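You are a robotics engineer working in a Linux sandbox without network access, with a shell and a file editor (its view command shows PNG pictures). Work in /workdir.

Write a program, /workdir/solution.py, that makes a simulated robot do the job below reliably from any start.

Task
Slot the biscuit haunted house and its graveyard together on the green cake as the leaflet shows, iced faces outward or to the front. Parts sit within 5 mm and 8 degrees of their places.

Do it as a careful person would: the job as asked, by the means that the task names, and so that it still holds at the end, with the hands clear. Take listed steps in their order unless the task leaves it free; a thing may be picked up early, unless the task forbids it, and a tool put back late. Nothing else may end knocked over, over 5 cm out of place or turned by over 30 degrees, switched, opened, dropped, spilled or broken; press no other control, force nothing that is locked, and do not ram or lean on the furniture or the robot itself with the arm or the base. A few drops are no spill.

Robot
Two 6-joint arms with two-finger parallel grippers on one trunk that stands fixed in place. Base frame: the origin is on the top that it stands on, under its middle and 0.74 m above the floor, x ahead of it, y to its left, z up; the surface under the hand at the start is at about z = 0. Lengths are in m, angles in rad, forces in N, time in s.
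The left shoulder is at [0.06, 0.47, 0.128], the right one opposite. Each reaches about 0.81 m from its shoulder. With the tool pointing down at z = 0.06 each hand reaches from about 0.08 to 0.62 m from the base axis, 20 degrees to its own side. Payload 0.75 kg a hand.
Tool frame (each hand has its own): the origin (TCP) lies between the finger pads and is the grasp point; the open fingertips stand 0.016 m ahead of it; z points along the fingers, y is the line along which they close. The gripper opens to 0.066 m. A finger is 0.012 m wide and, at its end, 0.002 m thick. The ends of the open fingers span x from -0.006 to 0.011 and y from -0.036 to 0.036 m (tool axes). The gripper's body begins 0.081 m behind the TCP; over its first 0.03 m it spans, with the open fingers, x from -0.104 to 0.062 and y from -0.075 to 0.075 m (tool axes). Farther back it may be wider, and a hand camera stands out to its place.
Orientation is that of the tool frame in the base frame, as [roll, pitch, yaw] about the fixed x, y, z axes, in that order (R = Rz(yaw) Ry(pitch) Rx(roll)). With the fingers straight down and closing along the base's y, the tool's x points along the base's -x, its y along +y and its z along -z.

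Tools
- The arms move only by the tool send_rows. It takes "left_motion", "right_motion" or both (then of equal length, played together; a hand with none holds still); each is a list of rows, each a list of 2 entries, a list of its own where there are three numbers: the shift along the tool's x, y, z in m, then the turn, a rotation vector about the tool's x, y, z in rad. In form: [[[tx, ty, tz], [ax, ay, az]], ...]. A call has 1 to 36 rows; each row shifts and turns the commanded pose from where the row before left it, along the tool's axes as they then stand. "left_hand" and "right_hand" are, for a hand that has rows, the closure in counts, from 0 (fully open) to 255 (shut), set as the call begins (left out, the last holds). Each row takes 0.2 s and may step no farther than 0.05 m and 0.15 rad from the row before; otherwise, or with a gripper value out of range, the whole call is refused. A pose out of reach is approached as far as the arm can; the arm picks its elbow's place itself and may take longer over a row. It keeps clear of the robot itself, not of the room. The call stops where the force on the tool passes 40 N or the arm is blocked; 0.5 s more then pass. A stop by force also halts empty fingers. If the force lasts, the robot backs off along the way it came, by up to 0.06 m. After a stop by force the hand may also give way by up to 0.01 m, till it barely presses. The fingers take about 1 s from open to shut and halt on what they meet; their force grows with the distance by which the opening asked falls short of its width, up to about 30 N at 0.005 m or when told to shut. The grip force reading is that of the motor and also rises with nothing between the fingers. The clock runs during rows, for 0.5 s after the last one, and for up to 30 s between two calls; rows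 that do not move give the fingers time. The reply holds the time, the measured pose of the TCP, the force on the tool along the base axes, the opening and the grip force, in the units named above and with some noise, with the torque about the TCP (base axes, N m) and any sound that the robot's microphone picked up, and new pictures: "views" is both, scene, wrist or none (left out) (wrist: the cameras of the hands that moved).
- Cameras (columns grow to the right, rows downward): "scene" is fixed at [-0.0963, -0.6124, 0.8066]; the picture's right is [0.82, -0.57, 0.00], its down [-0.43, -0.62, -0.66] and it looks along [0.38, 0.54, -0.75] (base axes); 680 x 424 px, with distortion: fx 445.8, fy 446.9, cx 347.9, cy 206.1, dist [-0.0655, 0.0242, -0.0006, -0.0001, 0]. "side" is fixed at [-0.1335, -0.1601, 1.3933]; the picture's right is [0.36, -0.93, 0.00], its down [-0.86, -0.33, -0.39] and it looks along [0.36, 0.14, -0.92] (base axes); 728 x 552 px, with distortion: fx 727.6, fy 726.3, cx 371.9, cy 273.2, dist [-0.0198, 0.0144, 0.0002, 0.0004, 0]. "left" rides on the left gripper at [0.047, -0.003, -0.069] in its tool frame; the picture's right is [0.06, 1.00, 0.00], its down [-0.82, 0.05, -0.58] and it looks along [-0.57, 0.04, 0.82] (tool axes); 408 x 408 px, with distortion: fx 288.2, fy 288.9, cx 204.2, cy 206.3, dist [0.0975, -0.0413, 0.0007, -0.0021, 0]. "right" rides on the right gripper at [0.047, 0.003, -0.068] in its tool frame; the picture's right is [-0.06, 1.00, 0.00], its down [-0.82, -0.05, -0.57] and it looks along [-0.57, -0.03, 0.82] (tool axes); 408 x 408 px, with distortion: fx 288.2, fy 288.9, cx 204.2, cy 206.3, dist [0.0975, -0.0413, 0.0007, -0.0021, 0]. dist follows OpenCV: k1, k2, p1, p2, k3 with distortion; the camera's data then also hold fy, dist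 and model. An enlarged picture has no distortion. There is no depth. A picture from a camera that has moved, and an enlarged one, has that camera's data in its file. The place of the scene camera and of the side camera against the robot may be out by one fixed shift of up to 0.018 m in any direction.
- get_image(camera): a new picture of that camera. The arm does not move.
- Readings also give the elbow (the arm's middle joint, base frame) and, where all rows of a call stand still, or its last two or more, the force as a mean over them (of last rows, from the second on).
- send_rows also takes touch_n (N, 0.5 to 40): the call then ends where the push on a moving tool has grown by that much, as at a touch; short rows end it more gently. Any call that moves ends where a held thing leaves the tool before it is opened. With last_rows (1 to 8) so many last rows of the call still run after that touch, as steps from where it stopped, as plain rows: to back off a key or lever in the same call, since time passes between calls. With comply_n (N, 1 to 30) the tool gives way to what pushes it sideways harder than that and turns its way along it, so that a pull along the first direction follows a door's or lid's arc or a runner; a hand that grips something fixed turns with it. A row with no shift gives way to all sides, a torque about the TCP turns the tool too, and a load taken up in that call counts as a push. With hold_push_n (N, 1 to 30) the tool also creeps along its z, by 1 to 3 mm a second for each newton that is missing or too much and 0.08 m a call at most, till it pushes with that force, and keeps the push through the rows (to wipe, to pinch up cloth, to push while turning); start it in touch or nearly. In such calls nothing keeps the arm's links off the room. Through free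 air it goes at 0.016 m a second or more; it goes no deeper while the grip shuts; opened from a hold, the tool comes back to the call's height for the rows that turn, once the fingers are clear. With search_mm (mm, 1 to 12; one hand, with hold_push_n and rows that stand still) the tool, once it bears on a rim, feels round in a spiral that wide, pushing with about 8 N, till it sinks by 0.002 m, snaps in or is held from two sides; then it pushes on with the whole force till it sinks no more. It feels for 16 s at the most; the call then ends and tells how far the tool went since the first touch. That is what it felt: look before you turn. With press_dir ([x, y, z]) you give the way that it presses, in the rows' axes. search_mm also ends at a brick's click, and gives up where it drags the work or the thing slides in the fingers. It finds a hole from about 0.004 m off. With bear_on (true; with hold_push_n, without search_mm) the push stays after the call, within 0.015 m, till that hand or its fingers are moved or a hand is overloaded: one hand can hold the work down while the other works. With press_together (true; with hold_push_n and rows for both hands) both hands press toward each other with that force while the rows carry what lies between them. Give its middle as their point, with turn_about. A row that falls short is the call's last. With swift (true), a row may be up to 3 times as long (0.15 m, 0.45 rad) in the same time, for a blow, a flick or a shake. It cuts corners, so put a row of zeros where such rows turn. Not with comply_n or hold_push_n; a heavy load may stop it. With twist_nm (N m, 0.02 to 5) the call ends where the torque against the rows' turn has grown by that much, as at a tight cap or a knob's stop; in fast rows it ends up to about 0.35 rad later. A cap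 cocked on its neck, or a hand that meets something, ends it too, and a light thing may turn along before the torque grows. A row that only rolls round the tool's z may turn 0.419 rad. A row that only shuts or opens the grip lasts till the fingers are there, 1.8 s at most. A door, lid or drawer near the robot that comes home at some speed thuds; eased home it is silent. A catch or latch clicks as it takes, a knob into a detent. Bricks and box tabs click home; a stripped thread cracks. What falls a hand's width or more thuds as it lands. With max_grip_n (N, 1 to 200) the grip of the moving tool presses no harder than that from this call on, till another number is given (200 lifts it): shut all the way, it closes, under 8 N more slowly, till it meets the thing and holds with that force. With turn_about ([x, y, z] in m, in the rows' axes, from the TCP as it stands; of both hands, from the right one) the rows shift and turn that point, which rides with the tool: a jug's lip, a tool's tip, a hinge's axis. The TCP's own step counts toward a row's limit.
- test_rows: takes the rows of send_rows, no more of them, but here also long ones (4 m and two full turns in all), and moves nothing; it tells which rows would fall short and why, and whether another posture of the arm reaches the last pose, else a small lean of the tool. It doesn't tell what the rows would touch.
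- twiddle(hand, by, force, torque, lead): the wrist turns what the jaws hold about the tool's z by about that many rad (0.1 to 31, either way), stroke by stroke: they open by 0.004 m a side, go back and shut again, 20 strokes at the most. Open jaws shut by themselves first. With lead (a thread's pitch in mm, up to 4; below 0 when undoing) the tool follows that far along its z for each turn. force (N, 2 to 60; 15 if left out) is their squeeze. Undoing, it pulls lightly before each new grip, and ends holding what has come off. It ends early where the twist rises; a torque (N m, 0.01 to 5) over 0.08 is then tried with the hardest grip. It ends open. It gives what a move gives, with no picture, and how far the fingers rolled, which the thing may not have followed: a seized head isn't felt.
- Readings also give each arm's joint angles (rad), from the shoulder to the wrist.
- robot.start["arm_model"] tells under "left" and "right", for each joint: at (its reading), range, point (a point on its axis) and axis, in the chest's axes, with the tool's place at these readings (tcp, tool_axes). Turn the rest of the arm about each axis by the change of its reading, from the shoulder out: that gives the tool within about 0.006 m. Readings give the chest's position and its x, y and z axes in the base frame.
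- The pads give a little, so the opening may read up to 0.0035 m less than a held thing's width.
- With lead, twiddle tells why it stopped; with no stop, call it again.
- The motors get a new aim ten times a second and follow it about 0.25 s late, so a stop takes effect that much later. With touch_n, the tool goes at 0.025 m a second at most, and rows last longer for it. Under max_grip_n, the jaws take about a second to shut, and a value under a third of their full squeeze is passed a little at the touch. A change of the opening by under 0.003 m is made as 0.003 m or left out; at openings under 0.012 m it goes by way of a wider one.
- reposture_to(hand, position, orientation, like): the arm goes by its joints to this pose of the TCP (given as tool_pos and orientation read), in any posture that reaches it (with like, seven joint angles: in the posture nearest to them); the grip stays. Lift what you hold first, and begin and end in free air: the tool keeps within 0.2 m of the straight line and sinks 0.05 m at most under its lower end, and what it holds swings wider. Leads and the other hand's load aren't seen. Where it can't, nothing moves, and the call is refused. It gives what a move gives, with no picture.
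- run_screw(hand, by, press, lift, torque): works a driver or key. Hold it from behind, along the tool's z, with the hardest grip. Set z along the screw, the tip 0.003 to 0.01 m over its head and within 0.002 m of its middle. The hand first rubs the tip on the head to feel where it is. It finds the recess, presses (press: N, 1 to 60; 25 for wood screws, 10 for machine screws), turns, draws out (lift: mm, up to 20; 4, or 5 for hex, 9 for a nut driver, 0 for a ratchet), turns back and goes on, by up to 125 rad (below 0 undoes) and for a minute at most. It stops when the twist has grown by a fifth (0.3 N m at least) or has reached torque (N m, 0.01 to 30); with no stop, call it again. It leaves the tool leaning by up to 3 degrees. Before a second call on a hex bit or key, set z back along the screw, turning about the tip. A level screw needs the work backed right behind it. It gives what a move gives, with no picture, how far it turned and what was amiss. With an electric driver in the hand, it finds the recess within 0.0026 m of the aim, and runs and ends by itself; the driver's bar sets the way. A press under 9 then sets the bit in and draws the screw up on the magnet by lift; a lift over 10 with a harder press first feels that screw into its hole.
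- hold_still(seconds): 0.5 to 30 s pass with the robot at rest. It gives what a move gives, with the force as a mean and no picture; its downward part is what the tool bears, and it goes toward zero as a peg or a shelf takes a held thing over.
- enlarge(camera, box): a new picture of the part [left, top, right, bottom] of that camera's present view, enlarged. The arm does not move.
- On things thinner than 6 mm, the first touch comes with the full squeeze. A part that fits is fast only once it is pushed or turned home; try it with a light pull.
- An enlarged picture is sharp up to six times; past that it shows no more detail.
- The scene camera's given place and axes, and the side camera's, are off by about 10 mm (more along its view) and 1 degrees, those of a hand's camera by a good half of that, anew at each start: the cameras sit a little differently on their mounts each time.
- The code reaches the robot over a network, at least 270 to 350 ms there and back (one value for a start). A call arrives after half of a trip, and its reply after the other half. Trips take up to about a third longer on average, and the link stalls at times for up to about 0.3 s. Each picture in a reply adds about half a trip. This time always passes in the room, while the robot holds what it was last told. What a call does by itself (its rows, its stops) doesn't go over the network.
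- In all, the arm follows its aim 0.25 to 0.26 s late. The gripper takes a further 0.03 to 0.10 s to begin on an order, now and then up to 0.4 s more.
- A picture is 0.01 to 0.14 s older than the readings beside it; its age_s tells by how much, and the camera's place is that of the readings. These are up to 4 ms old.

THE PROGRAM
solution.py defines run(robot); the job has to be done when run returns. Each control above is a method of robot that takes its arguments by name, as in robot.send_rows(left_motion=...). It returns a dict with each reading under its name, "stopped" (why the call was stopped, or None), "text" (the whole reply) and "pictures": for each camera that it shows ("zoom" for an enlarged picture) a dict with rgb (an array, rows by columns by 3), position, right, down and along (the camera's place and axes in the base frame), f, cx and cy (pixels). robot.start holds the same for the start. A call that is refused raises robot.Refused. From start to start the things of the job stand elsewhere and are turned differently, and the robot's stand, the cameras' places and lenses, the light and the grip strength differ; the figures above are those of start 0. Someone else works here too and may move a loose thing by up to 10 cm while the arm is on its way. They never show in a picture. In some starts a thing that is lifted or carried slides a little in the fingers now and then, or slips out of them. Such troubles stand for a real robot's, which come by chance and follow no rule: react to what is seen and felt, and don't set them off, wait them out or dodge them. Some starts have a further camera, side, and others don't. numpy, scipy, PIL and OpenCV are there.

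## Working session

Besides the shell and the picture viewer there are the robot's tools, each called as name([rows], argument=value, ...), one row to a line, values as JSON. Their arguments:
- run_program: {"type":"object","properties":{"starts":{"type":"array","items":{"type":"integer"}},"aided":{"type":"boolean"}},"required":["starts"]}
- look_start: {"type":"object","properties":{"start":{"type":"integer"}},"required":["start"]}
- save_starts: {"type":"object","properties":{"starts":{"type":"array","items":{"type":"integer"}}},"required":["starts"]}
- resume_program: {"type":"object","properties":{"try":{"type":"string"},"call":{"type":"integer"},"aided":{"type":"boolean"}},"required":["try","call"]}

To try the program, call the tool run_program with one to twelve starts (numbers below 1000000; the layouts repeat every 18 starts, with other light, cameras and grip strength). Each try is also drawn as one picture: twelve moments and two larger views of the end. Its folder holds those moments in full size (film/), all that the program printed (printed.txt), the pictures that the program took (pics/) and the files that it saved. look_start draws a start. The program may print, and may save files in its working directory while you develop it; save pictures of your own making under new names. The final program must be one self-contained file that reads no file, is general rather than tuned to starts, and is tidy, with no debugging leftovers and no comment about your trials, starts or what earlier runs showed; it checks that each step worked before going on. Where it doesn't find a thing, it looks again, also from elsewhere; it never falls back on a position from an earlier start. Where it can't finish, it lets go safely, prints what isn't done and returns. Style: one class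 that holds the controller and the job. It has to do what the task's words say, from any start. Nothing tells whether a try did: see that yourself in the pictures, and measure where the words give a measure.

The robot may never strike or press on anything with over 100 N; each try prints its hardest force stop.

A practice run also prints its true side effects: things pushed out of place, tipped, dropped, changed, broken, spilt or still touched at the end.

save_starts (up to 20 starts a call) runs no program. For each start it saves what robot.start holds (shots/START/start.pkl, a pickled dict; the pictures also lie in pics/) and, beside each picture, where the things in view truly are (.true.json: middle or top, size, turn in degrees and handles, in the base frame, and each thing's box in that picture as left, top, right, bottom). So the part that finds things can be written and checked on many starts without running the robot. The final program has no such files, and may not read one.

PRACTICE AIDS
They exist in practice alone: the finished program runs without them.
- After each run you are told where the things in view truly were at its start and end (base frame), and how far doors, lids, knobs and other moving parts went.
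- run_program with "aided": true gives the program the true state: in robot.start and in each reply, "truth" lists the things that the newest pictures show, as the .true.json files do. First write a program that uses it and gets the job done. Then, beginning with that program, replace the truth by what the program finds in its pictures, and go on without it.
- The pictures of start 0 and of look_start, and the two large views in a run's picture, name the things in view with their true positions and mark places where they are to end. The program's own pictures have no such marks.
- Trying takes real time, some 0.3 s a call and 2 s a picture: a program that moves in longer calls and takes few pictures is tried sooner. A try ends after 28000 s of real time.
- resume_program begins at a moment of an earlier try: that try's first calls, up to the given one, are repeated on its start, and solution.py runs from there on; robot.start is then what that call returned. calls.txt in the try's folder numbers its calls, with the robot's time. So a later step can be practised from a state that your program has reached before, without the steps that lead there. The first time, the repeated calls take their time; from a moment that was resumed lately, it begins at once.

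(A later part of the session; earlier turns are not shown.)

run_program(starts=[105,110,111,115,108,106])

```text
start 105: the program ran to its end; ended at 3067 s after 1469 calls; force stops 0; side effects: none; picture: runs/055_start105/film.png
truly, at the start (base frame, m): gingerbread house front middle [0.407, 0.485, 0.078], turned -87.0 degrees; gingerbread side wall middle [0.254, 0.54, 0.047], turned -87.0 degrees; gingerbread side wall middle [0.26, 0.416, 0.047], turned -87.0 degrees; split tree biscuit middle [0.329, 0.541, 0.057], turned -87.0 degrees; pointed tree biscuit middle [0.335, 0.422, 0.055], turned -87.0 degrees; ghost biscuit middle [0.192, 0.382, 0.041], turned -87.0 degrees; gravestone biscuit middle [0.182, 0.57, 0.035], turned -87.0 degrees; gravestone biscuit middle [0.186, 0.508, 0.035], turned -87.0 degrees; gravestone biscuit middle [0.189, 0.446, 0.035], turned -87.0 degrees; plain gingerbread gable middle [0.462, -0.208, 0.078], turned -92.0 degrees; bat biscuit middle [0.298, -0.202, 0.041], turned -92.0 degrees; roof biscuit middle [0.352, -0.204, 0.053], turned -92.0 degrees; roof biscuit middle [0.407, -0.206, 0.053], turned -92.0 degrees; sugar pumpkin middle [0.069, -0.161, 0.023], turned 105.0 degrees; fence biscuit middle [0.246, -0.114, 0.032], turned -92.0 degrees; fence biscuit middle [0.242, -0.207, 0.032], turned -92.0 degrees
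truly, at the end (base frame, m): gingerbread house front middle [0.33, 0.195, 0.078], turned -90.0 degrees; gingerbread side wall middle [0.38, 0.243, 0.047], turned 180.0 degrees; gingerbread side wall middle [0.38, 0.147, 0.047], turned 0.0 degrees; split tree biscuit middle [0.392, 0.05, 0.057], turned -90.0 degrees; pointed tree biscuit middle [0.392, 0.05, 0.071], turned 180.0 degrees; ghost biscuit middle [0.288, 0.25, 0.041], turned -90.0 degrees; gravestone biscuit middle [0.31, 0.088, 0.035], turned -90.0 degrees; gravestone biscuit middle [0.186, 0.508, 0.035], turned -87.0 degrees; gravestone biscuit middle [0.31, 0.028, 0.035], turned -90.0 degrees; plain gingerbread gable middle [0.43, 0.195, 0.078], turned -90.0 degrees; bat biscuit middle [0.38, 0.195, 0.161], turned 0.0 degrees; roof biscuit middle [0.38, 0.156, 0.116], turned 0.0 degrees; roof biscuit middle [0.187, -0.094, 0.017], turned 63.0 degrees; sugar pumpkin middle [0.286, 0.145, 0.029], turned -157.0 degrees; fence biscuit middle [0.246, 0.258, 0.032], turned -90.0 degrees; fence biscuit middle [0.17, -0.013, 0.033], turned -30.0 degrees
roof: it has slipped out of the fingers
roof: it has slipped out of the fingers
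roof: it has slipped out of the fingers
roof: lost
roof: lost
roof: lost
roof: lost
roof: lost
roof: lost
roof: lost
roof: lost
roof: lost
roof: lost
roof: lost
gravestone: the left arm cannot reach there
gravestone: the left arm cannot reach there
gravestone: the left arm cannot reach there
gravestone: the left arm cannot reach there
gravestone: the left arm cannot reach there
gravestone: the left arm cannot reach there
gravestone: the left arm cannot reach there
gravestone: the left arm cannot reach there
gravestone: the left arm cannot reach there
gravestone: the left arm cannot reach there
gravestone: the left arm cannot reach there
gravestone: the left arm cannot reach there
gravestone: the left arm cannot reach there
gravestone: the left arm cannot reach there
gravestone: the left arm cannot reach there
gravestone: the left arm cannot reach there
gravestone: the left arm cannot reach there
gravestone: the left arm cannot reach there
gravestone: the left arm cannot reach there
fence: it is not to be seen in the fingers
fence: it has shifted in the fingers
fence: it has slipped out of the fingers
fence: it has slipped out of the fingers
fence: it has slipped out of the fingers
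fence: lost
fence: lost
fence: lost
fence: lost
fence: lost
fence: lost
fence: lost
fence: lost
fence: lost
Not in place: gravestone, roof, fence
calls 1469 pics 182 robot s 2408 all s 2530 cpu 122

start 110: the program ran to its end; ended at 2743 s after 1474 calls; force stops 0; side effects: none; picture: runs/055_start110/film.png
truly, at the start (base frame, m): gingerbread house front middle [0.415, 0.509, 0.078], turned -95.0 degrees; gingerbread side wall middle [0.271, 0.585, 0.047], turned -95.0 degrees; gingerbread side wall middle [0.26, 0.461, 0.047], turned -95.0 degrees; split tree biscuit middle [0.346, 0.576, 0.057], turned -95.0 degrees; pointed tree biscuit middle [0.335, 0.457, 0.055], turned -95.0 degrees; ghost biscuit middle [0.188, 0.438, 0.041], turned -95.0 degrees; gravestone biscuit middle [0.205, 0.625, 0.035], turned -95.0 degrees; gravestone biscuit middle [0.199, 0.563, 0.035], turned -95.0 degrees; gravestone biscuit middle [0.194, 0.501, 0.035], turned -95.0 degrees; plain gingerbread gable middle [0.341, -0.196, 0.078], turned -87.0 degrees; bat biscuit middle [0.176, -0.204, 0.041], turned -87.0 degrees; roof biscuit middle [0.231, -0.201, 0.053], turned -87.0 degrees; roof biscuit middle [0.286, -0.199, 0.053], turned -87.0 degrees; sugar pumpkin middle [0.552, -0.148, 0.023], turned 56.0 degrees; fence biscuit middle [0.118, -0.121, 0.032], turned -87.0 degrees; fence biscuit middle [0.122, -0.214, 0.032], turned -87.0 degrees
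truly, at the end (base frame, m): gingerbread house front middle [0.28, 0.195, 0.078], turned -90.0 degrees; gingerbread side wall middle [0.33, 0.147, 0.047], turned 0.0 degrees; gingerbread side wall middle [0.33, 0.243, 0.047], turned -180.0 degrees; split tree biscuit middle [0.342, 0.05, 0.057], turned -90.0 degrees; pointed tree biscuit middle [0.342, 0.05, 0.071], turned 0.0 degrees; ghost biscuit middle [0.189, 0.432, 0.041], turned -94.0 degrees; gravestone biscuit middle [0.208, 0.055, 0.035], turned -90.0 degrees; gravestone biscuit middle [0.26, 0.088, 0.035], turned -91.0 degrees; gravestone biscuit middle [0.26, 0.028, 0.035], turned -90.0 degrees; plain gingerbread gable middle [0.38, 0.195, 0.078], turned -90.0 degrees; bat biscuit middle [0.33, 0.195, 0.161], turned 0.0 degrees; roof biscuit middle [0.33, 0.156, 0.116], turned 0.0 degrees; roof biscuit middle [0.329, 0.234, 0.116], turned -180.0 degrees; sugar pumpkin middle [0.236, 0.146, 0.029], turned 37.0 degrees; fence biscuit middle [0.196, 0.258, 0.032], turned -89.0 degrees; fence biscuit middle [0.196, 0.132, 0.032], turned -90.0 degrees
ghost: the left arm stopped: out of reach
ghost: the left arm cannot reach there
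ghost: the fingers did not close on it
ghost: the left arm cannot reach there
ghost: the left arm cannot reach there
ghost: the left arm cannot reach there
ghost: the left arm cannot reach there
ghost: the left arm cannot reach there
ghost: the left arm cannot reach there
ghost: the left arm cannot reach there
ghost: the left arm cannot reach there
ghost: the left arm stopped: out of reach
ghost: the left arm cannot reach there
ghost: the left arm stopped: out of reach
Not in place: ghost
calls 1474 pics 170 robot s 2190 all s 2280 cpu 90

start 111: the program ran to its end; ended at 2545 s after 1263 calls; force stops 0; side effects: none; picture: runs/055_start111/film.png
truly, at the start (base frame, m): gingerbread house front middle [0.394, 0.355, 0.078], turned -104.0 degrees; gingerbread side wall middle [0.264, 0.452, 0.047], turned -104.0 degrees; gingerbread side wall middle [0.233, 0.332, 0.047], turned -104.0 degrees; split tree biscuit middle [0.336, 0.431, 0.057], turned -104.0 degrees; pointed tree biscuit middle [0.307, 0.315, 0.055], turned -104.0 degrees; ghost biscuit middle [0.158, 0.32, 0.041], turned -104.0 degrees; gravestone biscuit middle [0.204, 0.502, 0.035], turned -104.0 degrees; gravestone biscuit middle [0.189, 0.442, 0.035], turned -104.0 degrees; gravestone biscuit middle [0.174, 0.382, 0.035], turned -104.0 degrees; plain gingerbread gable middle [0.472, -0.3, 0.078], turned -87.0 degrees; bat biscuit middle [0.307, -0.308, 0.041], turned -87.0 degrees; roof biscuit middle [0.362, -0.305, 0.053], turned -87.0 degrees; roof biscuit middle [0.417, -0.303, 0.053], turned -87.0 degrees; sugar pumpkin middle [0.016, -0.194, 0.023], turned -13.0 degrees; fence biscuit middle [0.248, -0.226, 0.032], turned -87.0 degrees; fence biscuit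 middle [0.253, -0.319, 0.032], turned -87.0 degrees
truly, at the end (base frame, m): gingerbread house front middle [0.33, 0.095, 0.078], turned -90.0 degrees; gingerbread side wall middle [0.38, 0.047, 0.047], turned 0.0 degrees; gingerbread side wall middle [0.38, 0.143, 0.047], turned -180.0 degrees; split tree biscuit middle [0.392, -0.05, 0.057], turned -90.0 degrees; pointed tree biscuit middle [0.392, -0.049, 0.071], turned 180.0 degrees; ghost biscuit middle [0.288, 0.15, 0.041], turned -90.0 degrees; gravestone biscuit middle [0.31, -0.072, 0.035], turned -90.0 degrees; gravestone biscuit middle [0.189, 0.442, 0.035], turned -104.0 degrees; gravestone biscuit middle [0.31, -0.012, 0.035], turned -91.0 degrees; plain gingerbread gable middle [0.43, 0.095, 0.078], turned -90.0 degrees; bat biscuit middle [0.38, 0.094, 0.161], turned -180.0 degrees; roof biscuit middle [0.38, 0.056, 0.116], turned 0.0 degrees; roof biscuit middle [0.38, 0.134, 0.116], turned -180.0 degrees; sugar pumpkin middle [0.286, 0.045, 0.029], turned 171.0 degrees; fence biscuit middle [0.246, 0.158, 0.032], turned -90.0 degrees; fence biscuit middle [0.246, 0.032, 0.032], turned -90.0 degrees
gravestone: the left arm cannot reach there
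gravestone: the left arm cannot reach there
gravestone: the left arm cannot reach there
gravestone: the left arm cannot reach there
gravestone: the left arm cannot reach there
gravestone: the left arm cannot reach there
gravestone: the left arm cannot reach there
gravestone: the left arm cannot reach there
gravestone: the left arm cannot reach there
gravestone: the left arm cannot reach there
gravestone: the left arm cannot reach there
gravestone: the left arm cannot reach there
gravestone: the left arm cannot reach there
gravestone: the left arm cannot reach there
Not in place: gravestone
calls 1263 pics 178 robot s 2177 all s 2276 cpu 100

start 115: the program ran to its end; ended at 6846 s after 3291 calls; force stops 0; side effects: hh ground broken; picture: runs/055_start115/film.png
truly, at the start (base frame, m): gingerbread house front middle [0.427, 0.371, 0.078], turned -84.0 degrees; gingerbread side wall middle [0.272, 0.417, 0.047], turned -84.0 degrees; gingerbread side wall middle [0.284, 0.294, 0.047], turned -84.0 degrees; split tree biscuit middle [0.347, 0.423, 0.057], turned -84.0 degrees; pointed tree biscuit middle [0.359, 0.303, 0.055], turned -84.0 degrees; ghost biscuit middle [0.218, 0.257, 0.041], turned -84.0 degrees; gravestone biscuit middle [0.199, 0.444, 0.035], turned -84.0 degrees; gravestone biscuit middle [0.205, 0.382, 0.035], turned -84.0 degrees; gravestone biscuit middle [0.211, 0.321, 0.035], turned -84.0 degrees; plain gingerbread gable middle [0.515, -0.356, 0.078], turned -91.0 degrees; bat biscuit middle [0.35, -0.353, 0.041], turned -91.0 degrees; roof biscuit middle [0.405, -0.354, 0.053], turned -91.0 degrees; roof biscuit middle [0.46, -0.355, 0.053], turned -91.0 degrees; sugar pumpkin middle [0.052, -0.099, 0.023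], turned 41.0 degrees; fence biscuit middle [0.297, -0.267, 0.032], turned -91.0 degrees; fence biscuit middle [0.295, -0.36, 0.032], turned -91.0 degrees
truly, at the end (base frame, m): gingerbread house front middle [0.33, 0.045, 0.077], turned -90.0 degrees; gingerbread side wall middle [0.379, 0.092, 0.046], turned -180.0 degrees; gingerbread side wall middle [0.38, -0.003, 0.046], turned 0.0 degrees; split tree biscuit middle [0.395, -0.1, 0.056], turned -90.0 degrees; pointed tree biscuit middle [0.396, -0.099, 0.07], turned -180.0 degrees; ghost biscuit middle [0.288, 0.1, 0.04], turned -90.0 degrees; gravestone biscuit middle [0.148, 0.051, 0.004], turned 21.0 degrees; gravestone biscuit middle [0.191, -0.21, 0.004], turned -166.0 degrees; gravestone biscuit middle [0.16, -0.028, 0.003], turned -5.0 degrees; plain gingerbread gable middle [0.43, 0.045, 0.077], turned -90.0 degrees; bat biscuit middle [0.379, 0.044, 0.16], turned 0.0 degrees; roof biscuit middle [0.303, -0.079, 0.02], turned 124.0 degrees; roof biscuit middle [0.379, 0.005, 0.115], turned 0.0 degrees; sugar pumpkin middle [0.181, -0.246, 0.012], turned 179.0 degrees; fence biscuit middle [0.246, 0.107, 0.031], turned -90.0 degrees; fence biscuit middle [0.169, -0.026, 0.01], turned -68.0 degrees
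tone: lost
gravestone: lost
gravestone: lost
gravestone: lost
gravestone: lost
gravestone: lost
gravestone: lost
gravestone: lost
gravestone: it is not to be seen in the fingers
gravestone: it does not sit right
gravestone: the cake is not where it was
gravestone: the cake is not where it was
gravestone: the cake is not where it was
gravestone: the cake is not where it was
gravestone: the cake is not where it was
gravestone: the cake is not where it was
gravestone: the cake is not where it was
gravestone: the cake is not where it was
gravestone: the cake is not where it was
gravestone: the cake is not where it was
gravestone: the cake is not where it was
gravestone: the cake is not where it was
gravestone: the right camera cannot get a view
gravestone: it does not go in
gravestone: the right camera cannot get a view
gravestone: the right camera cannot get a view
gravestone: it does not go in
gravestone: the right camera cannot get a view
gravestone: it does not go in
gravestone: the right camera cannot get a view
gravestone: the right camera cannot get a view
gravestone: the right camera cannot get a view
gravestone: the right camera cannot get a view
gravestone: it does not go in
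gravestone: the right camera cannot get a view
gravestone: it does not go in
pumpkin: the cake is not where it was
pumpkin: the cake is not where it was
pumpkin: the cake is not where it was
pumpkin: the cake is not where it was
pumpkin: the cake is not where it was
pumpkin: the cake is not where it was
pumpkin: it is not to be seen in the fingers
pumpkin: the cake is not where it was
pumpkin: it is not to be seen in the fingers
pumpkin: the cake is not where it was
pumpkin: the cake is not where it was
pumpkin: the cake is not where it was
pumpkin: the cake is not where it was
pumpkin: the cake is not where it was
ghost: the cake is not where it was
fence: it does not go in
fence: the cake is not where it was
fence: it is not to be seen in the fingers
fence: the cake is not where it was
fence: it has shifted in the fingers
fence: the cake is not where it was
fence: the cake is not where it was
fence: the cake is not where it was
fence: the cake is not where it was
fence: it does not go in
fence: the cake is not where it was
fence: the cake is not where it was
fence: it does not go in
fence: the cake is not where it was
fence: it does not go in
Not in place: pointed tree, gravestone, gravestone, gravestone, roof, fence, pumpkin
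calls 3291 pics 532 robot s 8001 all s 8216 cpu 222

start 108: the program ran to its end; ended at 2671 s after 1355 calls; force stops 0; side effects: none; picture: runs/055_start108/film.png
truly, at the start (base frame, m): gingerbread house front middle [0.432, 0.345, 0.078], turned -91.0 degrees; gingerbread side wall middle [0.283, 0.41, 0.047], turned -91.0 degrees; gingerbread side wall middle [0.281, 0.286, 0.047], turned -91.0 degrees; split tree biscuit middle [0.358, 0.406, 0.057], turned -91.0 degrees; pointed tree biscuit middle [0.356, 0.286, 0.055], turned -91.0 degrees; ghost biscuit middle [0.21, 0.257, 0.041], turned -91.0 degrees; gravestone biscuit middle [0.214, 0.445, 0.035], turned -91.0 degrees; gravestone biscuit middle [0.213, 0.383, 0.035], turned -91.0 degrees; gravestone biscuit middle [0.212, 0.321, 0.035], turned -91.0 degrees; plain gingerbread gable middle [0.45, -0.32, 0.078], turned -90.0 degrees; bat biscuit middle [0.285, -0.32, 0.041], turned -90.0 degrees; roof biscuit middle [0.34, -0.32, 0.053], turned -90.0 degrees; roof biscuit middle [0.395, -0.32, 0.053], turned -90.0 degrees; sugar pumpkin middle [0.304, -0.503, 0.023], turned -19.0 degrees; fence biscuit middle [0.23, -0.235, 0.032], turned -90.0 degrees; fence biscuit middle [0.23, -0.328, 0.032], turned -90.0 degrees
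truly, at the end (base frame, m): gingerbread house front middle [0.33, 0.045, 0.078], turned -90.0 degrees; gingerbread side wall middle [0.38, -0.003, 0.047], turned 0.0 degrees; gingerbread side wall middle [0.38, 0.093, 0.047], turned -180.0 degrees; split tree biscuit middle [0.392, -0.1, 0.057], turned -90.0 degrees; pointed tree biscuit middle [0.392, -0.1, 0.071], turned 0.0 degrees; ghost biscuit middle [0.288, 0.1, 0.041], turned -90.0 degrees; gravestone biscuit middle [0.258, -0.095, 0.035], turned -90.0 degrees; gravestone biscuit middle [0.31, -0.122, 0.035], turned -91.0 degrees; gravestone biscuit middle [0.203, -0.006, 0.016], turned -129.0 degrees; plain gingerbread gable middle [0.43, 0.045, 0.078], turned -90.0 degrees; bat biscuit middle [0.38, 0.045, 0.161], turned 180.0 degrees; roof biscuit middle [0.38, 0.084, 0.116], turned 180.0 degrees; roof biscuit middle [0.379, 0.006, 0.116], turned 0.0 degrees; sugar pumpkin middle [0.286, -0.005, 0.029], turned 72.0 degrees; fence biscuit middle [0.246, 0.108, 0.032], turned -91.0 degrees; fence biscuit middle [0.246, -0.018, 0.032], turned -90.0 degrees
gravestone: the left arm stopped: stopped in row 7 (left hand): the arm was blocked (upper arm on something outside); the commanded pose is now the measured one
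gravestone: it has shifted in the fingers
gravestone: it has slipped out of the fingers
gravestone: it has slipped out of the fingers
gravestone: it has slipped out of the fingers
gravestone: lost
gravestone: lost
gravestone: lost
gravestone: lost
gravestone: lost
gravestone: lost
gravestone: lost
gravestone: lost
gravestone: lost
Not in place: gravestone
calls 1355 pics 169 robot s 2366 all s 2454 cpu 90

start 106: the program ran to its end; ended at 2551 s after 1258 calls; force stops 0; side effects: none; picture: runs/055_start106/film.png
truly, at the start (base frame, m): gingerbread house front middle [0.433, 0.496, 0.078], turned -92.0 degrees; gingerbread side wall middle [0.286, 0.565, 0.047], turned -92.0 degrees; gingerbread side wall middle [0.281, 0.441, 0.047], turned -92.0 degrees; split tree biscuit middle [0.361, 0.56, 0.057], turned -92.0 degrees; pointed tree biscuit middle [0.356, 0.44, 0.055], turned -92.0 degrees; ghost biscuit middle [0.209, 0.414, 0.041], turned -92.0 degrees; gravestone biscuit middle [0.218, 0.602, 0.035], turned -92.0 degrees; gravestone biscuit middle [0.215, 0.54, 0.035], turned -92.0 degrees; gravestone biscuit middle [0.212, 0.478, 0.035], turned -92.0 degrees; plain gingerbread gable middle [0.431, -0.166, 0.078], turned -93.0 degrees; bat biscuit middle [0.266, -0.159, 0.041], turned -93.0 degrees; roof biscuit middle [0.321, -0.161, 0.053], turned -93.0 degrees; roof biscuit middle [0.376, -0.164, 0.053], turned -93.0 degrees; sugar pumpkin middle [0.319, -0.308, 0.012], turned 38.0 degrees; fence biscuit middle [0.215, -0.071, 0.032], turned -93.0 degrees; fence biscuit middle [0.211, -0.164, 0.032], turned -93.0 degrees
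truly, at the end (base frame, m): gingerbread house front middle [0.33, 0.195, 0.078], turned -89.0 degrees; gingerbread side wall middle [0.38, 0.243, 0.047], turned -180.0 degrees; gingerbread side wall middle [0.38, 0.186, 0.024], turned 0.0 degrees; split tree biscuit middle [0.392, 0.05, 0.057], turned -90.0 degrees; pointed tree biscuit middle [0.392, 0.05, 0.071], turned -1.0 degrees; ghost biscuit middle [0.209, 0.414, 0.041], turned -92.0 degrees; gravestone biscuit middle [0.31, 0.028, 0.035], turned -91.0 degrees; gravestone biscuit middle [0.258, 0.055, 0.035], turned -90.0 degrees; gravestone biscuit middle [0.31, 0.088, 0.035], turned -91.0 degrees; plain gingerbread gable middle [0.43, 0.195, 0.078], turned -90.0 degrees; bat biscuit middle [0.38, 0.195, 0.161], turned 0.0 degrees; roof biscuit middle [0.38, 0.156, 0.116], turned 0.0 degrees; roof biscuit middle [0.379, 0.234, 0.116], turned -180.0 degrees; sugar pumpkin middle [0.286, 0.145, 0.029], turned 160.0 degrees; fence biscuit middle [0.246, 0.258, 0.032], turned -90.0 degrees; fence biscuit middle [0.246, 0.132, 0.032], turned -90.0 degrees
side wall: it has slipped out of the fingers
side wall: lost
side wall: lost
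side wall: lost
side wall: lost
side wall: lost
side wall: lost
side wall: lost
side wall: lost
side wall: lost
side wall: lost
side wall: lost
side wall: lost
side wall: lost
ghost: the left arm cannot reach there
ghost: the left arm cannot reach there
ghost: the left arm cannot reach there
ghost: the left arm cannot reach there
ghost: the left arm cannot reach there
ghost: the left arm cannot reach there
ghost: the left arm cannot reach there
ghost: the left arm cannot reach there
ghost: the left arm cannot reach there
ghost: the left arm cannot reach there
ghost: the left arm cannot reach there
ghost: the left arm cannot reach there
ghost: the left arm cannot reach there
ghost: the left arm cannot reach there
Not in place: side wall, ghost
calls 1258 pics 163 robot s 2126 all s 2254 cpu 129
```

```bash
cd /workdir/dev; cat lg.sh tr.sh; cat dbg.py; for r in 105 106; do echo "#### $r"; grep -n "TROUBLE\|=====" ../runs/055_start$r/log.txt | grep -v "lost" | cut -c1-150 | head -60; done
```

```text
#!/bin/bash
# lg.sh RUN from to : compact log
f=$(ls -d /workdir/runs/$1*)/log.txt
awk -v a=${2:-0} -v b=${3:-99999} '$1+0>=a && $1+0<=b || $1!~/^[0-9]+$/' $f | awk '/ closed /{printf "%s/%s/%s ", $(NF-2),$(NF-1),$NF; c=1; next} {if(c){print ""; c=0}; print}' | sed 's/np.float64//g; s/np.int64//g; s/  */ /g' | cut -c1-300
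#!/bin/bash
# tr.sh RUN pattern before : log before each matching trouble
./lg.sh $1 | grep -v "travel\|vantage\|true up" | grep -B${3:-12} "$2" | cut -c1-170


# ======== development only
import pickle, traceback, time, os
np.set_printoptions(precision=2, suppress=True, linewidth=220)
_LOG = open('log.txt', 'w'); _KEEP = open('keep.pkl', 'wb'); _T0 = time.time()
def _note(self, *a):
    print(getattr(self, 'calls', 0), *[round(float(x), 3) if isinstance(x, (float, np.floating)) else x for x in a], file=_LOG, flush=True)
Builder.note = _note
class Spy:
    def __init__(s, robot):
        s.r = robot; s.start = robot.start; s.Refused = robot.Refused; s.n = 0; s.last = dict(robot.start); s.b = None; s.pics = 0; s.t = 0
    def __getattr__(s, name):
        def call(**k):
            t = time.time(); r = getattr(s.r, name)(**k); s.t += time.time() - t; s.n += 1; s.last.update(r)
            if r.get('pictures'): s.pics += 1
            if s.b is not None:
                s.b.calls = s.n
                odd = [l for l in r['text'].split('\n') if any(w in l.lower() for w in ('sound', 'heard', 'blocked', 'leant', 'thud', 'crack', 'left the')) and 'none' not in l.lower()]
                key = [''.join(c for c in l if not c.isdigit()) for l in odd]
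                if odd and key != s.__dict__.get('key'): s.b.note('TEXT', odd)
                s.key = key
            return r
        return call
_IDS = {id(v): k for k, v in SHAPES.items()}; _IDS[id(CAKE)] = 'cake'; _IDS[id(RACK)] = 'rack'
for _k, _v in enumerate(FINGER_BLOCKS + HAND_BLOCKS + UPPER_BLOCKS + FOREARM_BLOCKS): _IDS[id(_v)] = _k
def _named(solids): return [(_IDS[id(s)], T) for s, T in solids]
def _keep(self, tag, views, name, prior, result, others):
    V = []
    for v in views:
        d = {a: b for a, b in vars(v).items() if a in ('pose', 'focal', 'centre', 'dist')}
        d.update(jpg=cv2.imencode('.png', v.rgb.astype(np.uint8))[1], vague=_named(v.vague), arm=getattr(getattr(v, 'arm', None), 'name', '')); V.append(d)
    pickle.dump(dict(tag=tag, call=getattr(self, 'calls', 0), views=V, name=name, prior=prior, result=result, others=_named(others), cake=self.cake), _KEEP); _KEEP.flush()
Builder.keep = _keep
def make(robot):
    spy = Spy(robot); b = Builder(spy); spy.b = b; return b
def things(robot):
    t = robot.start['truth']; return t['things'] if isinstance(t, dict) else t
def finish(b):
    print('calls', b.robot.n, 'pics', b.robot.pics, 'robot s', round(b.robot.t), 'all s', round(time.time() - _T0), 'cpu', round(time.process_time()))
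#### 105
123:165 ===== plain gable
169:228 ===== house front
213:291 ===== side wall
281:401 ===== side wall
324:451 ===== bat
370:519 ===== roof
420:614 TROUBLE roof it has slipped out of the fingers
421:615 TROUBLE roof it has slipped out of the fingers
422:617 TROUBLE roof it has slipped out of the fingers
436:623 ===== roof
502:729 ===== split tree
537:775 ===== pointed tree
625:908 ===== gravestone
633:916 TROUBLE gravestone the left arm cannot reach there
640:920 TROUBLE gravestone the left arm cannot reach there
647:924 TROUBLE gravestone the left arm cannot reach there
654:929 TROUBLE gravestone the left arm cannot reach there
661:934 TROUBLE gravestone the left arm cannot reach there
709:1003 ===== gravestone
758:1057 ===== gravestone
765:1064 TROUBLE gravestone the left arm cannot reach there
771:1069 TROUBLE gravestone the left arm cannot reach there
777:1074 TROUBLE gravestone the left arm cannot reach there
783:1078 TROUBLE gravestone the left arm cannot reach there
789:1083 TROUBLE gravestone the left arm cannot reach there
795:1088 TROUBLE gravestone the left arm cannot reach there
801:1092 TROUBLE gravestone the left arm cannot reach there
807:1097 TROUBLE gravestone the left arm cannot reach there
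813:1101 TROUBLE gravestone the left arm cannot reach there
819:1106 TROUBLE gravestone the left arm cannot reach there
825:1111 TROUBLE gravestone the left arm cannot reach there
831:1116 TROUBLE gravestone the left arm cannot reach there
837:1121 TROUBLE gravestone the left arm cannot reach there
843:1126 TROUBLE gravestone the left arm cannot reach there
845:1129 ===== pumpkin
878:1177 ===== ghost
944:1273 ===== fence
985:1323 ===== fence
1018:1368 TROUBLE fence it is not to be seen in the fingers
1029:1379 TROUBLE fence it has shifted in the fingers
1073:1461 TROUBLE fence it has slipped out of the fingers
1074:1462 TROUBLE fence it has slipped out of the fingers
1075:1464 TROUBLE fence it has slipped out of the fingers
#### 106
116:155 ===== plain gable
150:195 ===== house front
215:296 ===== side wall
259:354 ===== side wall
292:404 TROUBLE side wall it has slipped out of the fingers
308:411 ===== bat
346:454 ===== roof
429:593 ===== roof
498:711 ===== split tree
566:818 ===== pointed tree
619:868 ===== gravestone
655:908 ===== gravestone
691:955 ===== gravestone
754:1061 ===== pumpkin
792:1106 ===== ghost
799:1114 TROUBLE ghost the left arm cannot reach there
805:1118 TROUBLE ghost the left arm cannot reach there
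809:1119 TROUBLE ghost the left arm cannot reach there
815:1122 TROUBLE ghost the left arm cannot reach there
819:1123 TROUBLE ghost the left arm cannot reach there
825:1126 TROUBLE ghost the left arm cannot reach there
831:1130 TROUBLE ghost the left arm cannot reach there
837:1135 TROUBLE ghost the left arm cannot reach there
843:1140 TROUBLE ghost the left arm cannot reach there
849:1143 TROUBLE ghost the left arm cannot reach there
855:1147 TROUBLE ghost the left arm cannot reach there
861:1151 TROUBLE ghost the left arm cannot reach there
867:1155 TROUBLE ghost the left arm cannot reach there
873:1159 TROUBLE ghost the left arm cannot reach there
875:1161 ===== fence
911:1206 ===== fence
```

```bash
cd /workdir/dev; ./lg.sh 055_start105 519 623 | cut -c1-220; echo; echo ======106; ./lg.sh 055_start106 354 405 | cut -c1-220
```

```text
 [ 45.14 -168.54 25. ]]
519 true up right 0.87 161 [-0.21 -0.31 0.03 -0.11 0.11 0.39]
519 fit bat [(0.89)] 247 [-0.05 -0.63 -0.22 -0.03 -0.09 -0.03]
519 PLACED bat 0.889 [-0.05 -0.63 -0.22 -0.03 -0.09 -0.03]
519 ===== roof
519 choose [[9.9, 9.9], [4.5, 1.8]]
519 plan roof 9.574 right handover [-7.62 81.61 0. ] [ 0.16 -0.99 0. ]
520 travel right [[383, -69, 141], [408, -185, 139]]
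524 rack right 0.87 113 [-0.61 2.54 0. 0. 0. 2.45]
524 fit roof [(0.88)] 78 [-0. 0. -0. -0.04 0.07 -0.02]
525 settled right 0 [ 0.12 -0.55 -3.22 7.27 0.61 -0.76]
528 settled right 1 [ 0.36 -0.01 0.34 0.07 4.43 2.45]
529 missed 11.2
10.4/5.9/4.2 
537 travel right [[398, -131, 196], [271, -75, 224], [162, -91, 209]]
539 vantage left 2.573 0.271 6 -48
539 vantage left 4.921 0.202 20 -106
540 travel left [[209, 6, 204]]
543 travel left [[63, 55, 187]]
547 fit roof [(0.63), (0.63)] 414 [ 1.09 0.86 1.35 0.12 -1.1 -0.47]
547 grip 4.2 [ 0.87 0.13 -0.47]
548 travel left [[154, 88, 155], [235, -7, 243], [243, -15, 227]]
551 settled left 0 [-0.79 1.11 0.66 -2.74 9.87 1.81]
554 settled left 1 [ 0.25 -0.09 -0.24 -6.62 3.22 -1.05]
555 missed 11.2
557 missed 10.1
559 missed 10.1
561 missed 10.1
563 missed 10.1
565 missed 10.1
567 missed 10.1
569 missed 10.1
571 missed 10.1
573 missed 10.1
575 missed 10.1
577 missed 10.1
579 missed 10.1
581 missed 10.1
583 missed 10.1
585 missed 10.1
587 missed 10.1
589 missed 10.1
591 missed 10.1
593 missed 10.1
595 missed 10.1
597 missed 10.1
599 missed 10.1
601 missed 11.2
603 missed 10.1
605 missed 10.1
607 missed 10.1
609 missed 10.1
611 missed 10.1
614 TEXT ['heard: thud']
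614 TROUBLE roof it has slipped out of the fingers
615 TROUBLE roof it has slipped out of the fingers
617 TROUBLE roof it has slipped out of the fingers
617 TROUBLE roof lost
617 TROUBLE roof lost
617 TROUBLE roof lost
617 TROUBLE roof lost
617 TROUBLE roof lost
617 TROUBLE roof lost
617 TROUBLE roof lost
617 TROUBLE roof lost
617 TROUBLE roof lost
617 TROUBLE roof lost
617 TROUBLE roof lost
617 travel left [[350, 360, 260]]
620 travel right [[350, -360, 260]]
623 ===== roof
623 plan roof 1.719 left [-1.95 79.59 0. ] [ 0.96 -0.28 0. ]
623 travel left [[367, -28, 227], [355, -101, 118]]

======106
 [ 275.99 -322.17 25. ]]
354 true up right 0.77 54 [ 0.45 0.3 -0.21 0.8 -0.17 0.02]
354 fit side wall [(0.81)] 140 [ 0.59 0.09 0.04 -0.31 -0.17 0.02]
354 PLACED side wall 0.81 [ 0.59 0.09 0.04 -0.31 -0.17 0.02]
354 ===== side wall
354 plan side wall 0.183 left [-0.8 70.53 0. ] [-0.01 -1. 0. ]
355 travel left [[274, 436, 124]]
358 rack left 0.76 280 [-0.75 -0.67 0. 0. 0. -5.96]
358 fit side wall [(0.8)] 72 [ 0. 0.18 -0.01 0.01 -0.13 0.02]
359 settled left 0 [ 1.86 -1.05 -0.3 0.4 3.17 9.57]
361 settled left 1 [-0.02 -0.3 0.96 4.03 1.37 -2.45]
362 missed 11.1
364 missed 11.1
366 missed 11.1
368 missed 10.0
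370 missed 11.1
372 missed 11.1
374 missed 10.0
10.7/6.3/1.2 10.4/5.9/2.7 
385 travel left [[372, 152, 253], [378, 146, 207]]
387 vantage right 7.899 0.278 37 87
387 vantage right 2.578 0.179 15 38
387 travel right [[438, 50, 213], [461, -7, 180], [295, 85, 172]]
391 travel right [[384, 63, 181], [373, -13, 233], [385, -14, 184]]
395 true up right 0.92 92 [-0.13 -0.19 -0.05 -0. -0.36 0.09]
395 true up right 0.98 162 [ 0.57 0.07 0.22 -0.14 -0.14 -0.16]
395 fit side wall [(0.83)] 280 [ 0.52 1.33 -0.28 -0.73 0.16 0.72]
395 grip 2.4 [ 1.33 -0.73 0.72]
396 settled left 0 [-0.73 -0.38 -0.32 -1.51 -1.31 -0.63]
399 true up right 0.92 72 [ 0.58 -0.21 0.24 -0.01 -0.43 0.47]
399 fit side wall [(0.88)] 163 [0.18 0.09 0.53 0.14 0.09 0.18]
399 grip 2.7 [ 1.41 -0.59 0.91]
400 settled left 0 [ 0.49 0.79 -0.03 0.47 4.53 1.06]
403 true up right 0.66 49 [ 0.02 -0.44 0.07 -0.42 -0.67 0.24]
403 fit side wall [(0.21), (0.49)] 121 [-4.12 -0.03 4.08 0.13 0.55 -0.01]
403 grip 0.6 [ 1.41 -0.45 0.9 ]
404 TROUBLE side wall it has slipped out of the fingers
```

```bash
cd /workdir/runs/055_start105; ls | head -30; sed -n '605,620p' calls.txt | cut -c1-300; cd ../055_start106;  sed -n '395,406p' calls.txt | cut -c1-300; cat /workdir/dev/show.py /workdir/dev/sp.py
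```

```text
calls.txt
film
film.png
keep.pkl
log.txt
pics
printed.txt
solution.py
605 1335.7 s send_rows
606 1336.8 s send_rows
607 1338.1 s send_rows
608 1339.4 s send_rows
609 1340.5 s send_rows
610 1341.7 s send_rows
611 1343.0 s send_rows
612 1344.3 s send_rows
613 1345.5 s send_rows
614 1347.1 s send_rows
615 1348.8 s send_rows
616 1349.2 s test_rows
617 1353.0 s send_rows
618 1353.3 s test_rows
619 1361.5 s send_rows
620 1363.2 s send_rows
395 877.9 s enlarge
396 879.7 s send_rows
397 880.1 s test_rows
398 883.8 s send_rows
399 884.2 s enlarge
400 886.0 s send_rows
401 886.4 s test_rows
402 894.1 s send_rows
403 894.5 s enlarge
404 896.5 s send_rows
405 897.9 s send_rows
406 898.2 s test_rows
# show.py run first last [scale] [cols] [name]
from lib import *
a=sys.argv;k=int(a[4]) if len(a)>4 else 1;cols=int(a[5]) if len(a)>5 else 4
ims=[im for d in kept(a[1]) if int(a[2])<=d['call']<=int(a[3]) and (len(a)<7 or a[6] in d['name']) for im in shown(d,k,k>1)]
print(len(ims));save('/tmp/a.png',tile(ims[:20],cols))
from lib import *
# sp.py RUN call,call,... : crops round the fitted part
ims=[]
for arg in sys.argv[1:]:
    run,calls=arg.split(':');calls=list(map(int,calls.split(',')))
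    for d in kept(run):
        if d['tag']=='fit' and d['call'] in calls:
            V,others=opened(d);sh=SHAPES[d['name']];s=(sh,d['result'])
            for v in V:
                px=project(v,apply(d['result'],np.r_[sh.balls[:,:3],sh.box]));c=(px.min(0)+px.max(0))/2;h=np.ptp(px,axis=0).max()*.5+8;k=150/h
                M=np.array([[k,0,150-k*c[0]],[0,k,150-k*c[1]]]);im=cv2.warpAffine(v.rgb,M,(300,300),flags=cv2.INTER_CUBIC).clip(0,255).astype(np.uint8)
                for u in project(v,visible_edges(v,[s],HERE,others+[s])[0]): cv2.circle(im,tuple((16*(M[:,:2]@u+M[:,2])).astype(int)),9,(0,0,255),-1,cv2.LINE_AA,4)
                ims.append(label(im,f"{run[9:]}:{d['call']} {v.arm} x{k:.1f}"))
save('/tmp/a.png',tile(ims,6))
```

```bash
cd /workdir/dev; python sp.py 055_start106:395,399,403 055_start105:547; cat lib.py | head -60
```

```text
"""loads the program's sections for offline work"""
import glob,os
_d=os.path.dirname(os.path.abspath(__file__))
open('/tmp/all_src.py','w').write(''.join(open(_f).read() for _f in sorted(glob.glob(_d+'/src/*.py'))))
exec(compile(open('/tmp/all_src.py').read(),'/tmp/all_src.py','exec'))
import pickle,json,sys,time
np.set_printoptions(precision=2,suppress=True,linewidth=170)
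def save(n,im): cv2.imwrite(n,np.ascontiguousarray(np.clip(im,0,255).astype(np.uint8)[...,::-1] if im.ndim==3 else np.clip(im,0,255).astype(np.uint8)))
def tile(ims,cols):
    ims=[np.clip(i,0,255).astype(np.uint8) for i in ims];ims=[np.dstack([i]*3) if i.ndim==2 else i for i in ims]
    H=max(i.shape[0] for i in ims);W=max(i.shape[1] for i in ims)
    ims=[cv2.copyMakeBorder(np.ascontiguousarray(i),0,H-i.shape[0],0,W-i.shape[1],0) for i in ims]
    while len(ims)%cols: ims.append(np.zeros_like(ims[0]))
    return np.vstack([np.hstack(ims[i:i+cols]) for i in range(0,len(ims),cols)])
def draw(view,P,k=1,col=(255,0,255),im=None,r=10):
    if im is None: im=cv2.resize(np.clip(view.rgb,0,255).astype(np.uint8),None,fx=k,fy=k,interpolation=cv2.INTER_CUBIC)
    if len(P):
      for u in project(view,np.asarray(P)):
        if np.abs(u).max()<3000: cv2.circle(im,(int(((u[0]+.5)*k-.5)*16),int(((u[1]+.5)*k-.5)*16)),r,col,-1,cv2.LINE_AA,4)
    return im
def label(im,t,y=12): cv2.putText(im,str(t),(3,y),0,.42,(0,0,0),3);cv2.putText(im,str(t),(3,y),0,.42,(255,255,0),1);return im
def rectify(view,T,ur,vr,res=.25,g=10,z=0):
    """picture on the plane z of the frame T (mm)"""
    u=np.arange(ur[0],ur[1],res);v=np.arange(vr[1],vr[0],-res)
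    P=np.stack([*np.meshgrid(u,v),np.full((len(v),len(u)),float(z))],-1)*MM
    im=np.clip(cv2.remap(view.rgb,project(view,apply(T,P)).astype(np.float32),None,cv2.INTER_CUBIC),0,255).astype(np.uint8)
    if g:
        ov=im.copy()
        for k in np.arange(np.ceil(ur[0]/g),ur[1]/g):
            x=int(round((k*g-ur[0])/res));cv2.line(ov,(x,0),(x,len(v)),(0,255,255) if k%5 else (255,255,0),1)
        for k in np.arange(np.ceil(vr[0]/g),vr[1]/g):
            y=int(round((vr[1]-k*g)/res));cv2.line(ov,(0,y),(len(u),y),(0,255,255) if k%5 else (255,255,0),1)
        im=cv2.addWeighted(im,.75,ov,.25,0)
        for k in np.arange(np.ceil(ur[0]/g),ur[1]/g): cv2.putText(im,str(int(k*g)),(int((k*g-ur[0])/res)-8,10),0,.33,(255,255,255),1)
        for k in np.arange(np.ceil(vr[0]/g),vr[1]/g): cv2.putText(im,str(int(k*g)),(0,int((vr[1]-k*g)/res)+4),0,.33,(255,255,255),1)
    return im
_BY={**SHAPES,'cake':CAKE,'rack':RACK,**dict(enumerate(FINGER_BLOCKS+HAND_BLOCKS+UPPER_BLOCKS+FOREARM_BLOCKS))}
def kept(run):
    out=[]
    with open(sorted(glob.glob(f'/workdir/runs/{run}*/keep.pkl'),key=len)[0],'rb') as f:
        while True:
            try: d=pickle.load(f)
            except Exception: break
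            if 'view' in d: d['view'].rgb=d['view'].rgb.astype(np.float32)
            out.append(d)
    return out
def opened(d):
    V=[]
    for v in d['views']:
        v=Record(**v);v.rgb=cv2.imdecode(v.jpg,1).astype(np.float32);v.vague=[(_BY[n],T) for n,T in v.vague];V.append(v)
    return V,[(_BY[n],T) for n,T in d['others']]
def shown(d,k=1,prior=False):
    V,others=opened(d);ims=[]
    for v in V:
        if d['tag']=='rack': e=visible_edges(v,others,HERE,others);im=draw(v,e[0],k,r=7)
        else:
            s=(SHAPES[d['name']],d['result']);im=None
            im=draw(v,visible_edges(v,[(CAKE,d['cake'])],HERE,others[1:]+[s])[0],k,(0,255,255),r=5*k)
            if prior: im=draw(v,visible_edges(v,[(s[0],d['prior'])],HERE,others)[0],k,(255,255,0),im,r=5*k)
            im=draw(v,visible_edges(v,[s],HERE,others+[s])[0],k,im=im,r=6*k)
```

View /tmp/a.png

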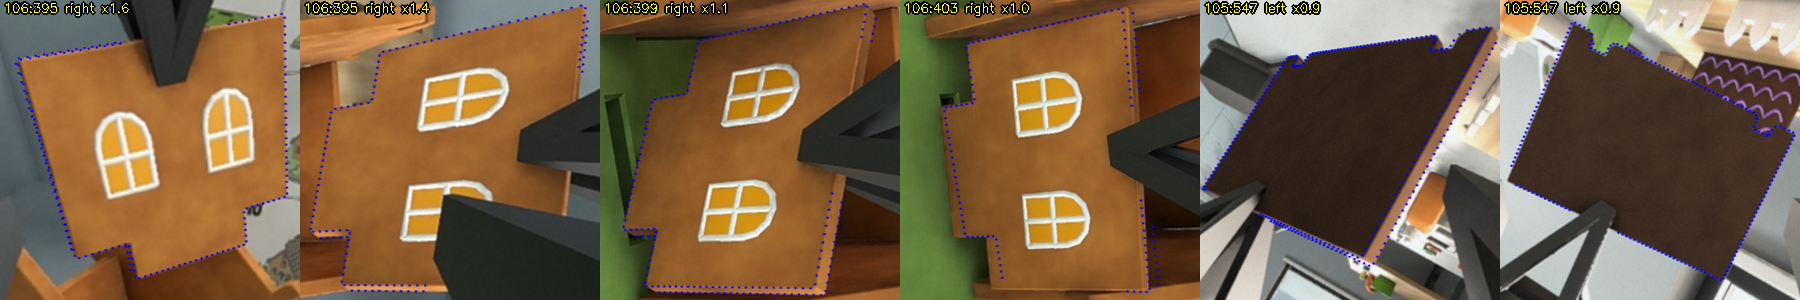

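```bash
cd /workdir/dev; ./lg.sh 055_start105 1323 1465 | grep -v "vantage\|^ \[" | cut -c1-200 | awk '/missed/{printf "m%s ", $3; next}{print}'; echo; echo ======108; grep -n "TROUBLE\|=====" ../runs/055_start108/log.txt | grep -v lost | cut -c1-100 | tail -12
```

```text
1323 true up right 0.84 70 [-0.11 -0.07 -0.15 -0.2 -0.38 -0.07]
1323 fit fence [(0.76)] 114 [-0.12 0.12 -0.11 -0.13 0.02 0.06]
1323 PLACED fence 0.762 [-0.12 0.12 -0.11 -0.13 0.02 0.06]
1323 ===== fence
1323 plan fence 2.395 right [ 6. 29.64 0. ] [-0.49 -0.87 0. ]
1324 travel right [[241, -238, 93]]
1328 rack right 0.64 85 [ -1. -11.23 0. 0. 0. -4.21]
1328 fit fence [(0.56), (0.55)] 71 [ 0.19 0.02 -0.32 0.73 0.35 -0.02]
1330 settled right 1 [ 0.46 -0.73 -2.29 6.3 0.35 -1.3 ]
1333 settled right 1 [ 0.25 -0.52 0.16 -0.8 0.9 8.02]
10.4/5.9/4.6 
1339 travel right [[244, 124, 105]]
1342 travel left [[220, 289, 90], [235, 186, 128]]
1345 travel left [[168, 307, 60], [167, 182, 115]]
1350 true up left 0.95 71 [-0.05 -0.31 -0.43 0.62 -0.34 -0.38]
1350 true up left 0.9 134 [ 0.1 -0.23 0.07 0.47 -0.27 0.3 ]
1350 fit fence [(0.38), (0.59)] 216 [-8.08 -0.69 3.13 -0.87 -3.44 0.43]
1350 grip 4.3 [-0.68 -0.88 0.4 ]
1351 settled right 0 [ 0.73 -0.17 0.65 -1.31 2.2 -0.17]
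1354 true up left 0.92 94 [-0.05 -0.08 0.24 -0.25 -0.34 0.58]
1354 fit fence [(0.74)] 121 [ 0.23 -0.08 0.24 0.15 0.2 -0.02]
1354 grip 4.0 [-0.76 -0.74 0.38]
1360 settled right 6 [-0.17 -0.6 -0.08 0.03 -1.69 -8.85]
1362 true up left 0.9 92 [-0.03 -0.11 0.47 -0.35 -0.34 0.46]
1362 fit fence [(0.63), (0.63)] 100 [-0.12 -0.11 -0.1 0.09 -0.49 -0.06]
1362 grip 4.0 [-0.86 -0.65 0.31]
1362 found [-0.63 13.88 0.45 -1.45 2.25 -0.75]
1364 true up left 0.85 94 [ 0.02 -0.18 0.3 -0.11 -0.29 0.4 ]
1364 fit fence [(0.58), (0.64)] 90 [ 0.52 -0.09 -1.74 0.03 -6.77 -0.1 ]
1364 grip 3.8 [-0.94 -0.64 0.13]
1364 found [ -1.38 11.55 -0.59 -2.14 7.12 -107.99]
1367 settled right 1 [ 0.08 -0.68 -0.01 0.2 -2.29 7.72]
1368 true up left 0.91 92 [-0.03 -0.1 0.14 -0.31 -0.09 0.56]
1368 fit fence [(0.26), (0.27)] 81 [0.64 0.01 0.29 0.02 0.07 0.01]
1368 TROUBLE fence it is not to be seen in the fingers
1370 plan fence 0.225 right [13.4 27.88 0.94] [-0.32 -0.95 -0.01]
1370 travel right [[243, 119, 104]]
1372 travel left [[175, 206, 143]]
1376 travel left [[152, 138, 101]]
1379 true up left 0.79 108 [ 0.12 0.53 -0.49 0.45 -0.61 0.2 ]
1379 true up left 0.92 146 [ 0.02 0.21 0.24 0.97 0.05 -0.23]
1379 fit fence [(0.27), (0.79)] 177 [ 2.6 0.76 -4.22 1.25 -16.35 -0.74]
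1379 grip 3.6 [-0.2 0.68 -0.61]
1379 TROUBLE fence it has shifted in the fingers
1379 plan fence 12.739 right handover [10.64 23.77 0.2 ] [-0.04 -1. 0.01]
1379 travel right [[203, 33, 104], [232, -43, 101]]
1381 travel left [[200, 63, 137], [155, -13, 231], [172, -42, 156]]
1384 travel left [[249, 39, 173]]
1388 fit fence [(0.62), (0.62)] 222 [ 0.02 0.67 0.08 1.9 -0.46 1.04]
1388 grip 3.7 [0.47 2.58 0.44]
1389 travel left [[206, 48, 153], [180, -10, 155]]
1392 settled left 0 [ 0.93 0.62 1.34 -6.43 6.24 0.98]
1395 settled left 1 [-0.08 -0.34 -0.77 1.4 3.27 -4.53]
m10.1 m11.2 m10.1 m11.2 m11.2 m11.2 m11.2 m11.2 m10.1 m11.2 m11.2 m11.2 m11.2 m11.2 m10.1 m11.2 m11.2 m11.2 m10.1 m11.2 m10.1 m10.1 m10.1 m11.2 m11.2 m11.2 m11.2 m11.2 m11.2 m11.2 m11.2 m11.2 1461 TROUBLE fence it has slipped out of the fingers
1462 TROUBLE fence it has slipped out of the fingers
1464 TROUBLE fence it has slipped out of the fingers
1464 TROUBLE fence lost
1464 TROUBLE fence lost
1464 TROUBLE fence lost
1464 TROUBLE fence lost
1464 TROUBLE fence lost
1464 TROUBLE fence lost
1464 TROUBLE fence lost
1464 TROUBLE fence lost
1464 TROUBLE fence lost
1464 travel left [[339, 187, 239], [350, 360, 260]]

======108
599:837 ===== gravestone
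621:868 TROUBLE gravestone the left arm stopped: stopped in row 7 (left hand): the arm was blocked (
633:882 TROUBLE gravestone it has shifted in the fingers
689:999 TROUBLE gravestone it has slipped out of the fingers
690:1000 TROUBLE gravestone it has slipped out of the fingers
691:1001 TROUBLE gravestone it has slipped out of the fingers
703:1007 ===== gravestone
743:1058 ===== gravestone
790:1122 ===== pumpkin
828:1171 ===== ghost
863:1213 ===== fence
921:1306 ===== fence
```

```bash
cd /workdir/dev; grep "TROUBLE\|=====\|TEXT" ../runs/055_start115/log.txt | grep -v "lost\|left the" | cut -c1-140 | head -40
```

```text
155 ===== plain gable
233 ===== house front
275 ===== side wall
325 ===== side wall
426 ===== bat
471 ===== roof
550 TROUBLE roof it has slipped out of the fingers
551 TROUBLE roof it has slipped out of the fingers
553 TROUBLE roof it has slipped out of the fingers
557 ===== roof
577 TROUBLE roof the left arm has no free way
610 ===== split tree
682 ===== pointed tree
779 TROUBLE pointed tree it does not sit right
888 TROUBLE pointed tree it does not sit right
997 TROUBLE pointed tree it does not sit right
1112 TROUBLE pointed tree it does not sit right
1184 TROUBLE pointed tree it does not sit right
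1297 TROUBLE pointed tree it does not sit right
1363 TROUBLE pointed tree it does not sit right
1432 TROUBLE pointed tree it does not sit right
1537 TROUBLE pointed tree it does not sit right
1605 TROUBLE pointed tree it does not sit right
1716 TROUBLE pointed tree it does not sit right
1826 TROUBLE pointed tree it does not sit right
1885 TROUBLE pointed tree it has slipped out of the fingers
1893 ===== gravestone
2003 TROUBLE gravestone it does not go in
2027 TROUBLE gravestone it does not go in
2051 TROUBLE gravestone it has slipped out of the fingers
2059 ===== gravestone
2113 TROUBLE gravestone it is not to be seen in the fingers
2169 TROUBLE gravestone it does not sit right
2198 TROUBLE gravestone the cake is not where it was
2211 TROUBLE gravestone the cake is not where it was
2221 TROUBLE gravestone the cake is not where it was
2232 TROUBLE gravestone the cake is not where it was
2244 TROUBLE gravestone the cake is not where it was
2257 TROUBLE gravestone the cake is not where it was
2268 TROUBLE gravestone the cake is not where it was
```

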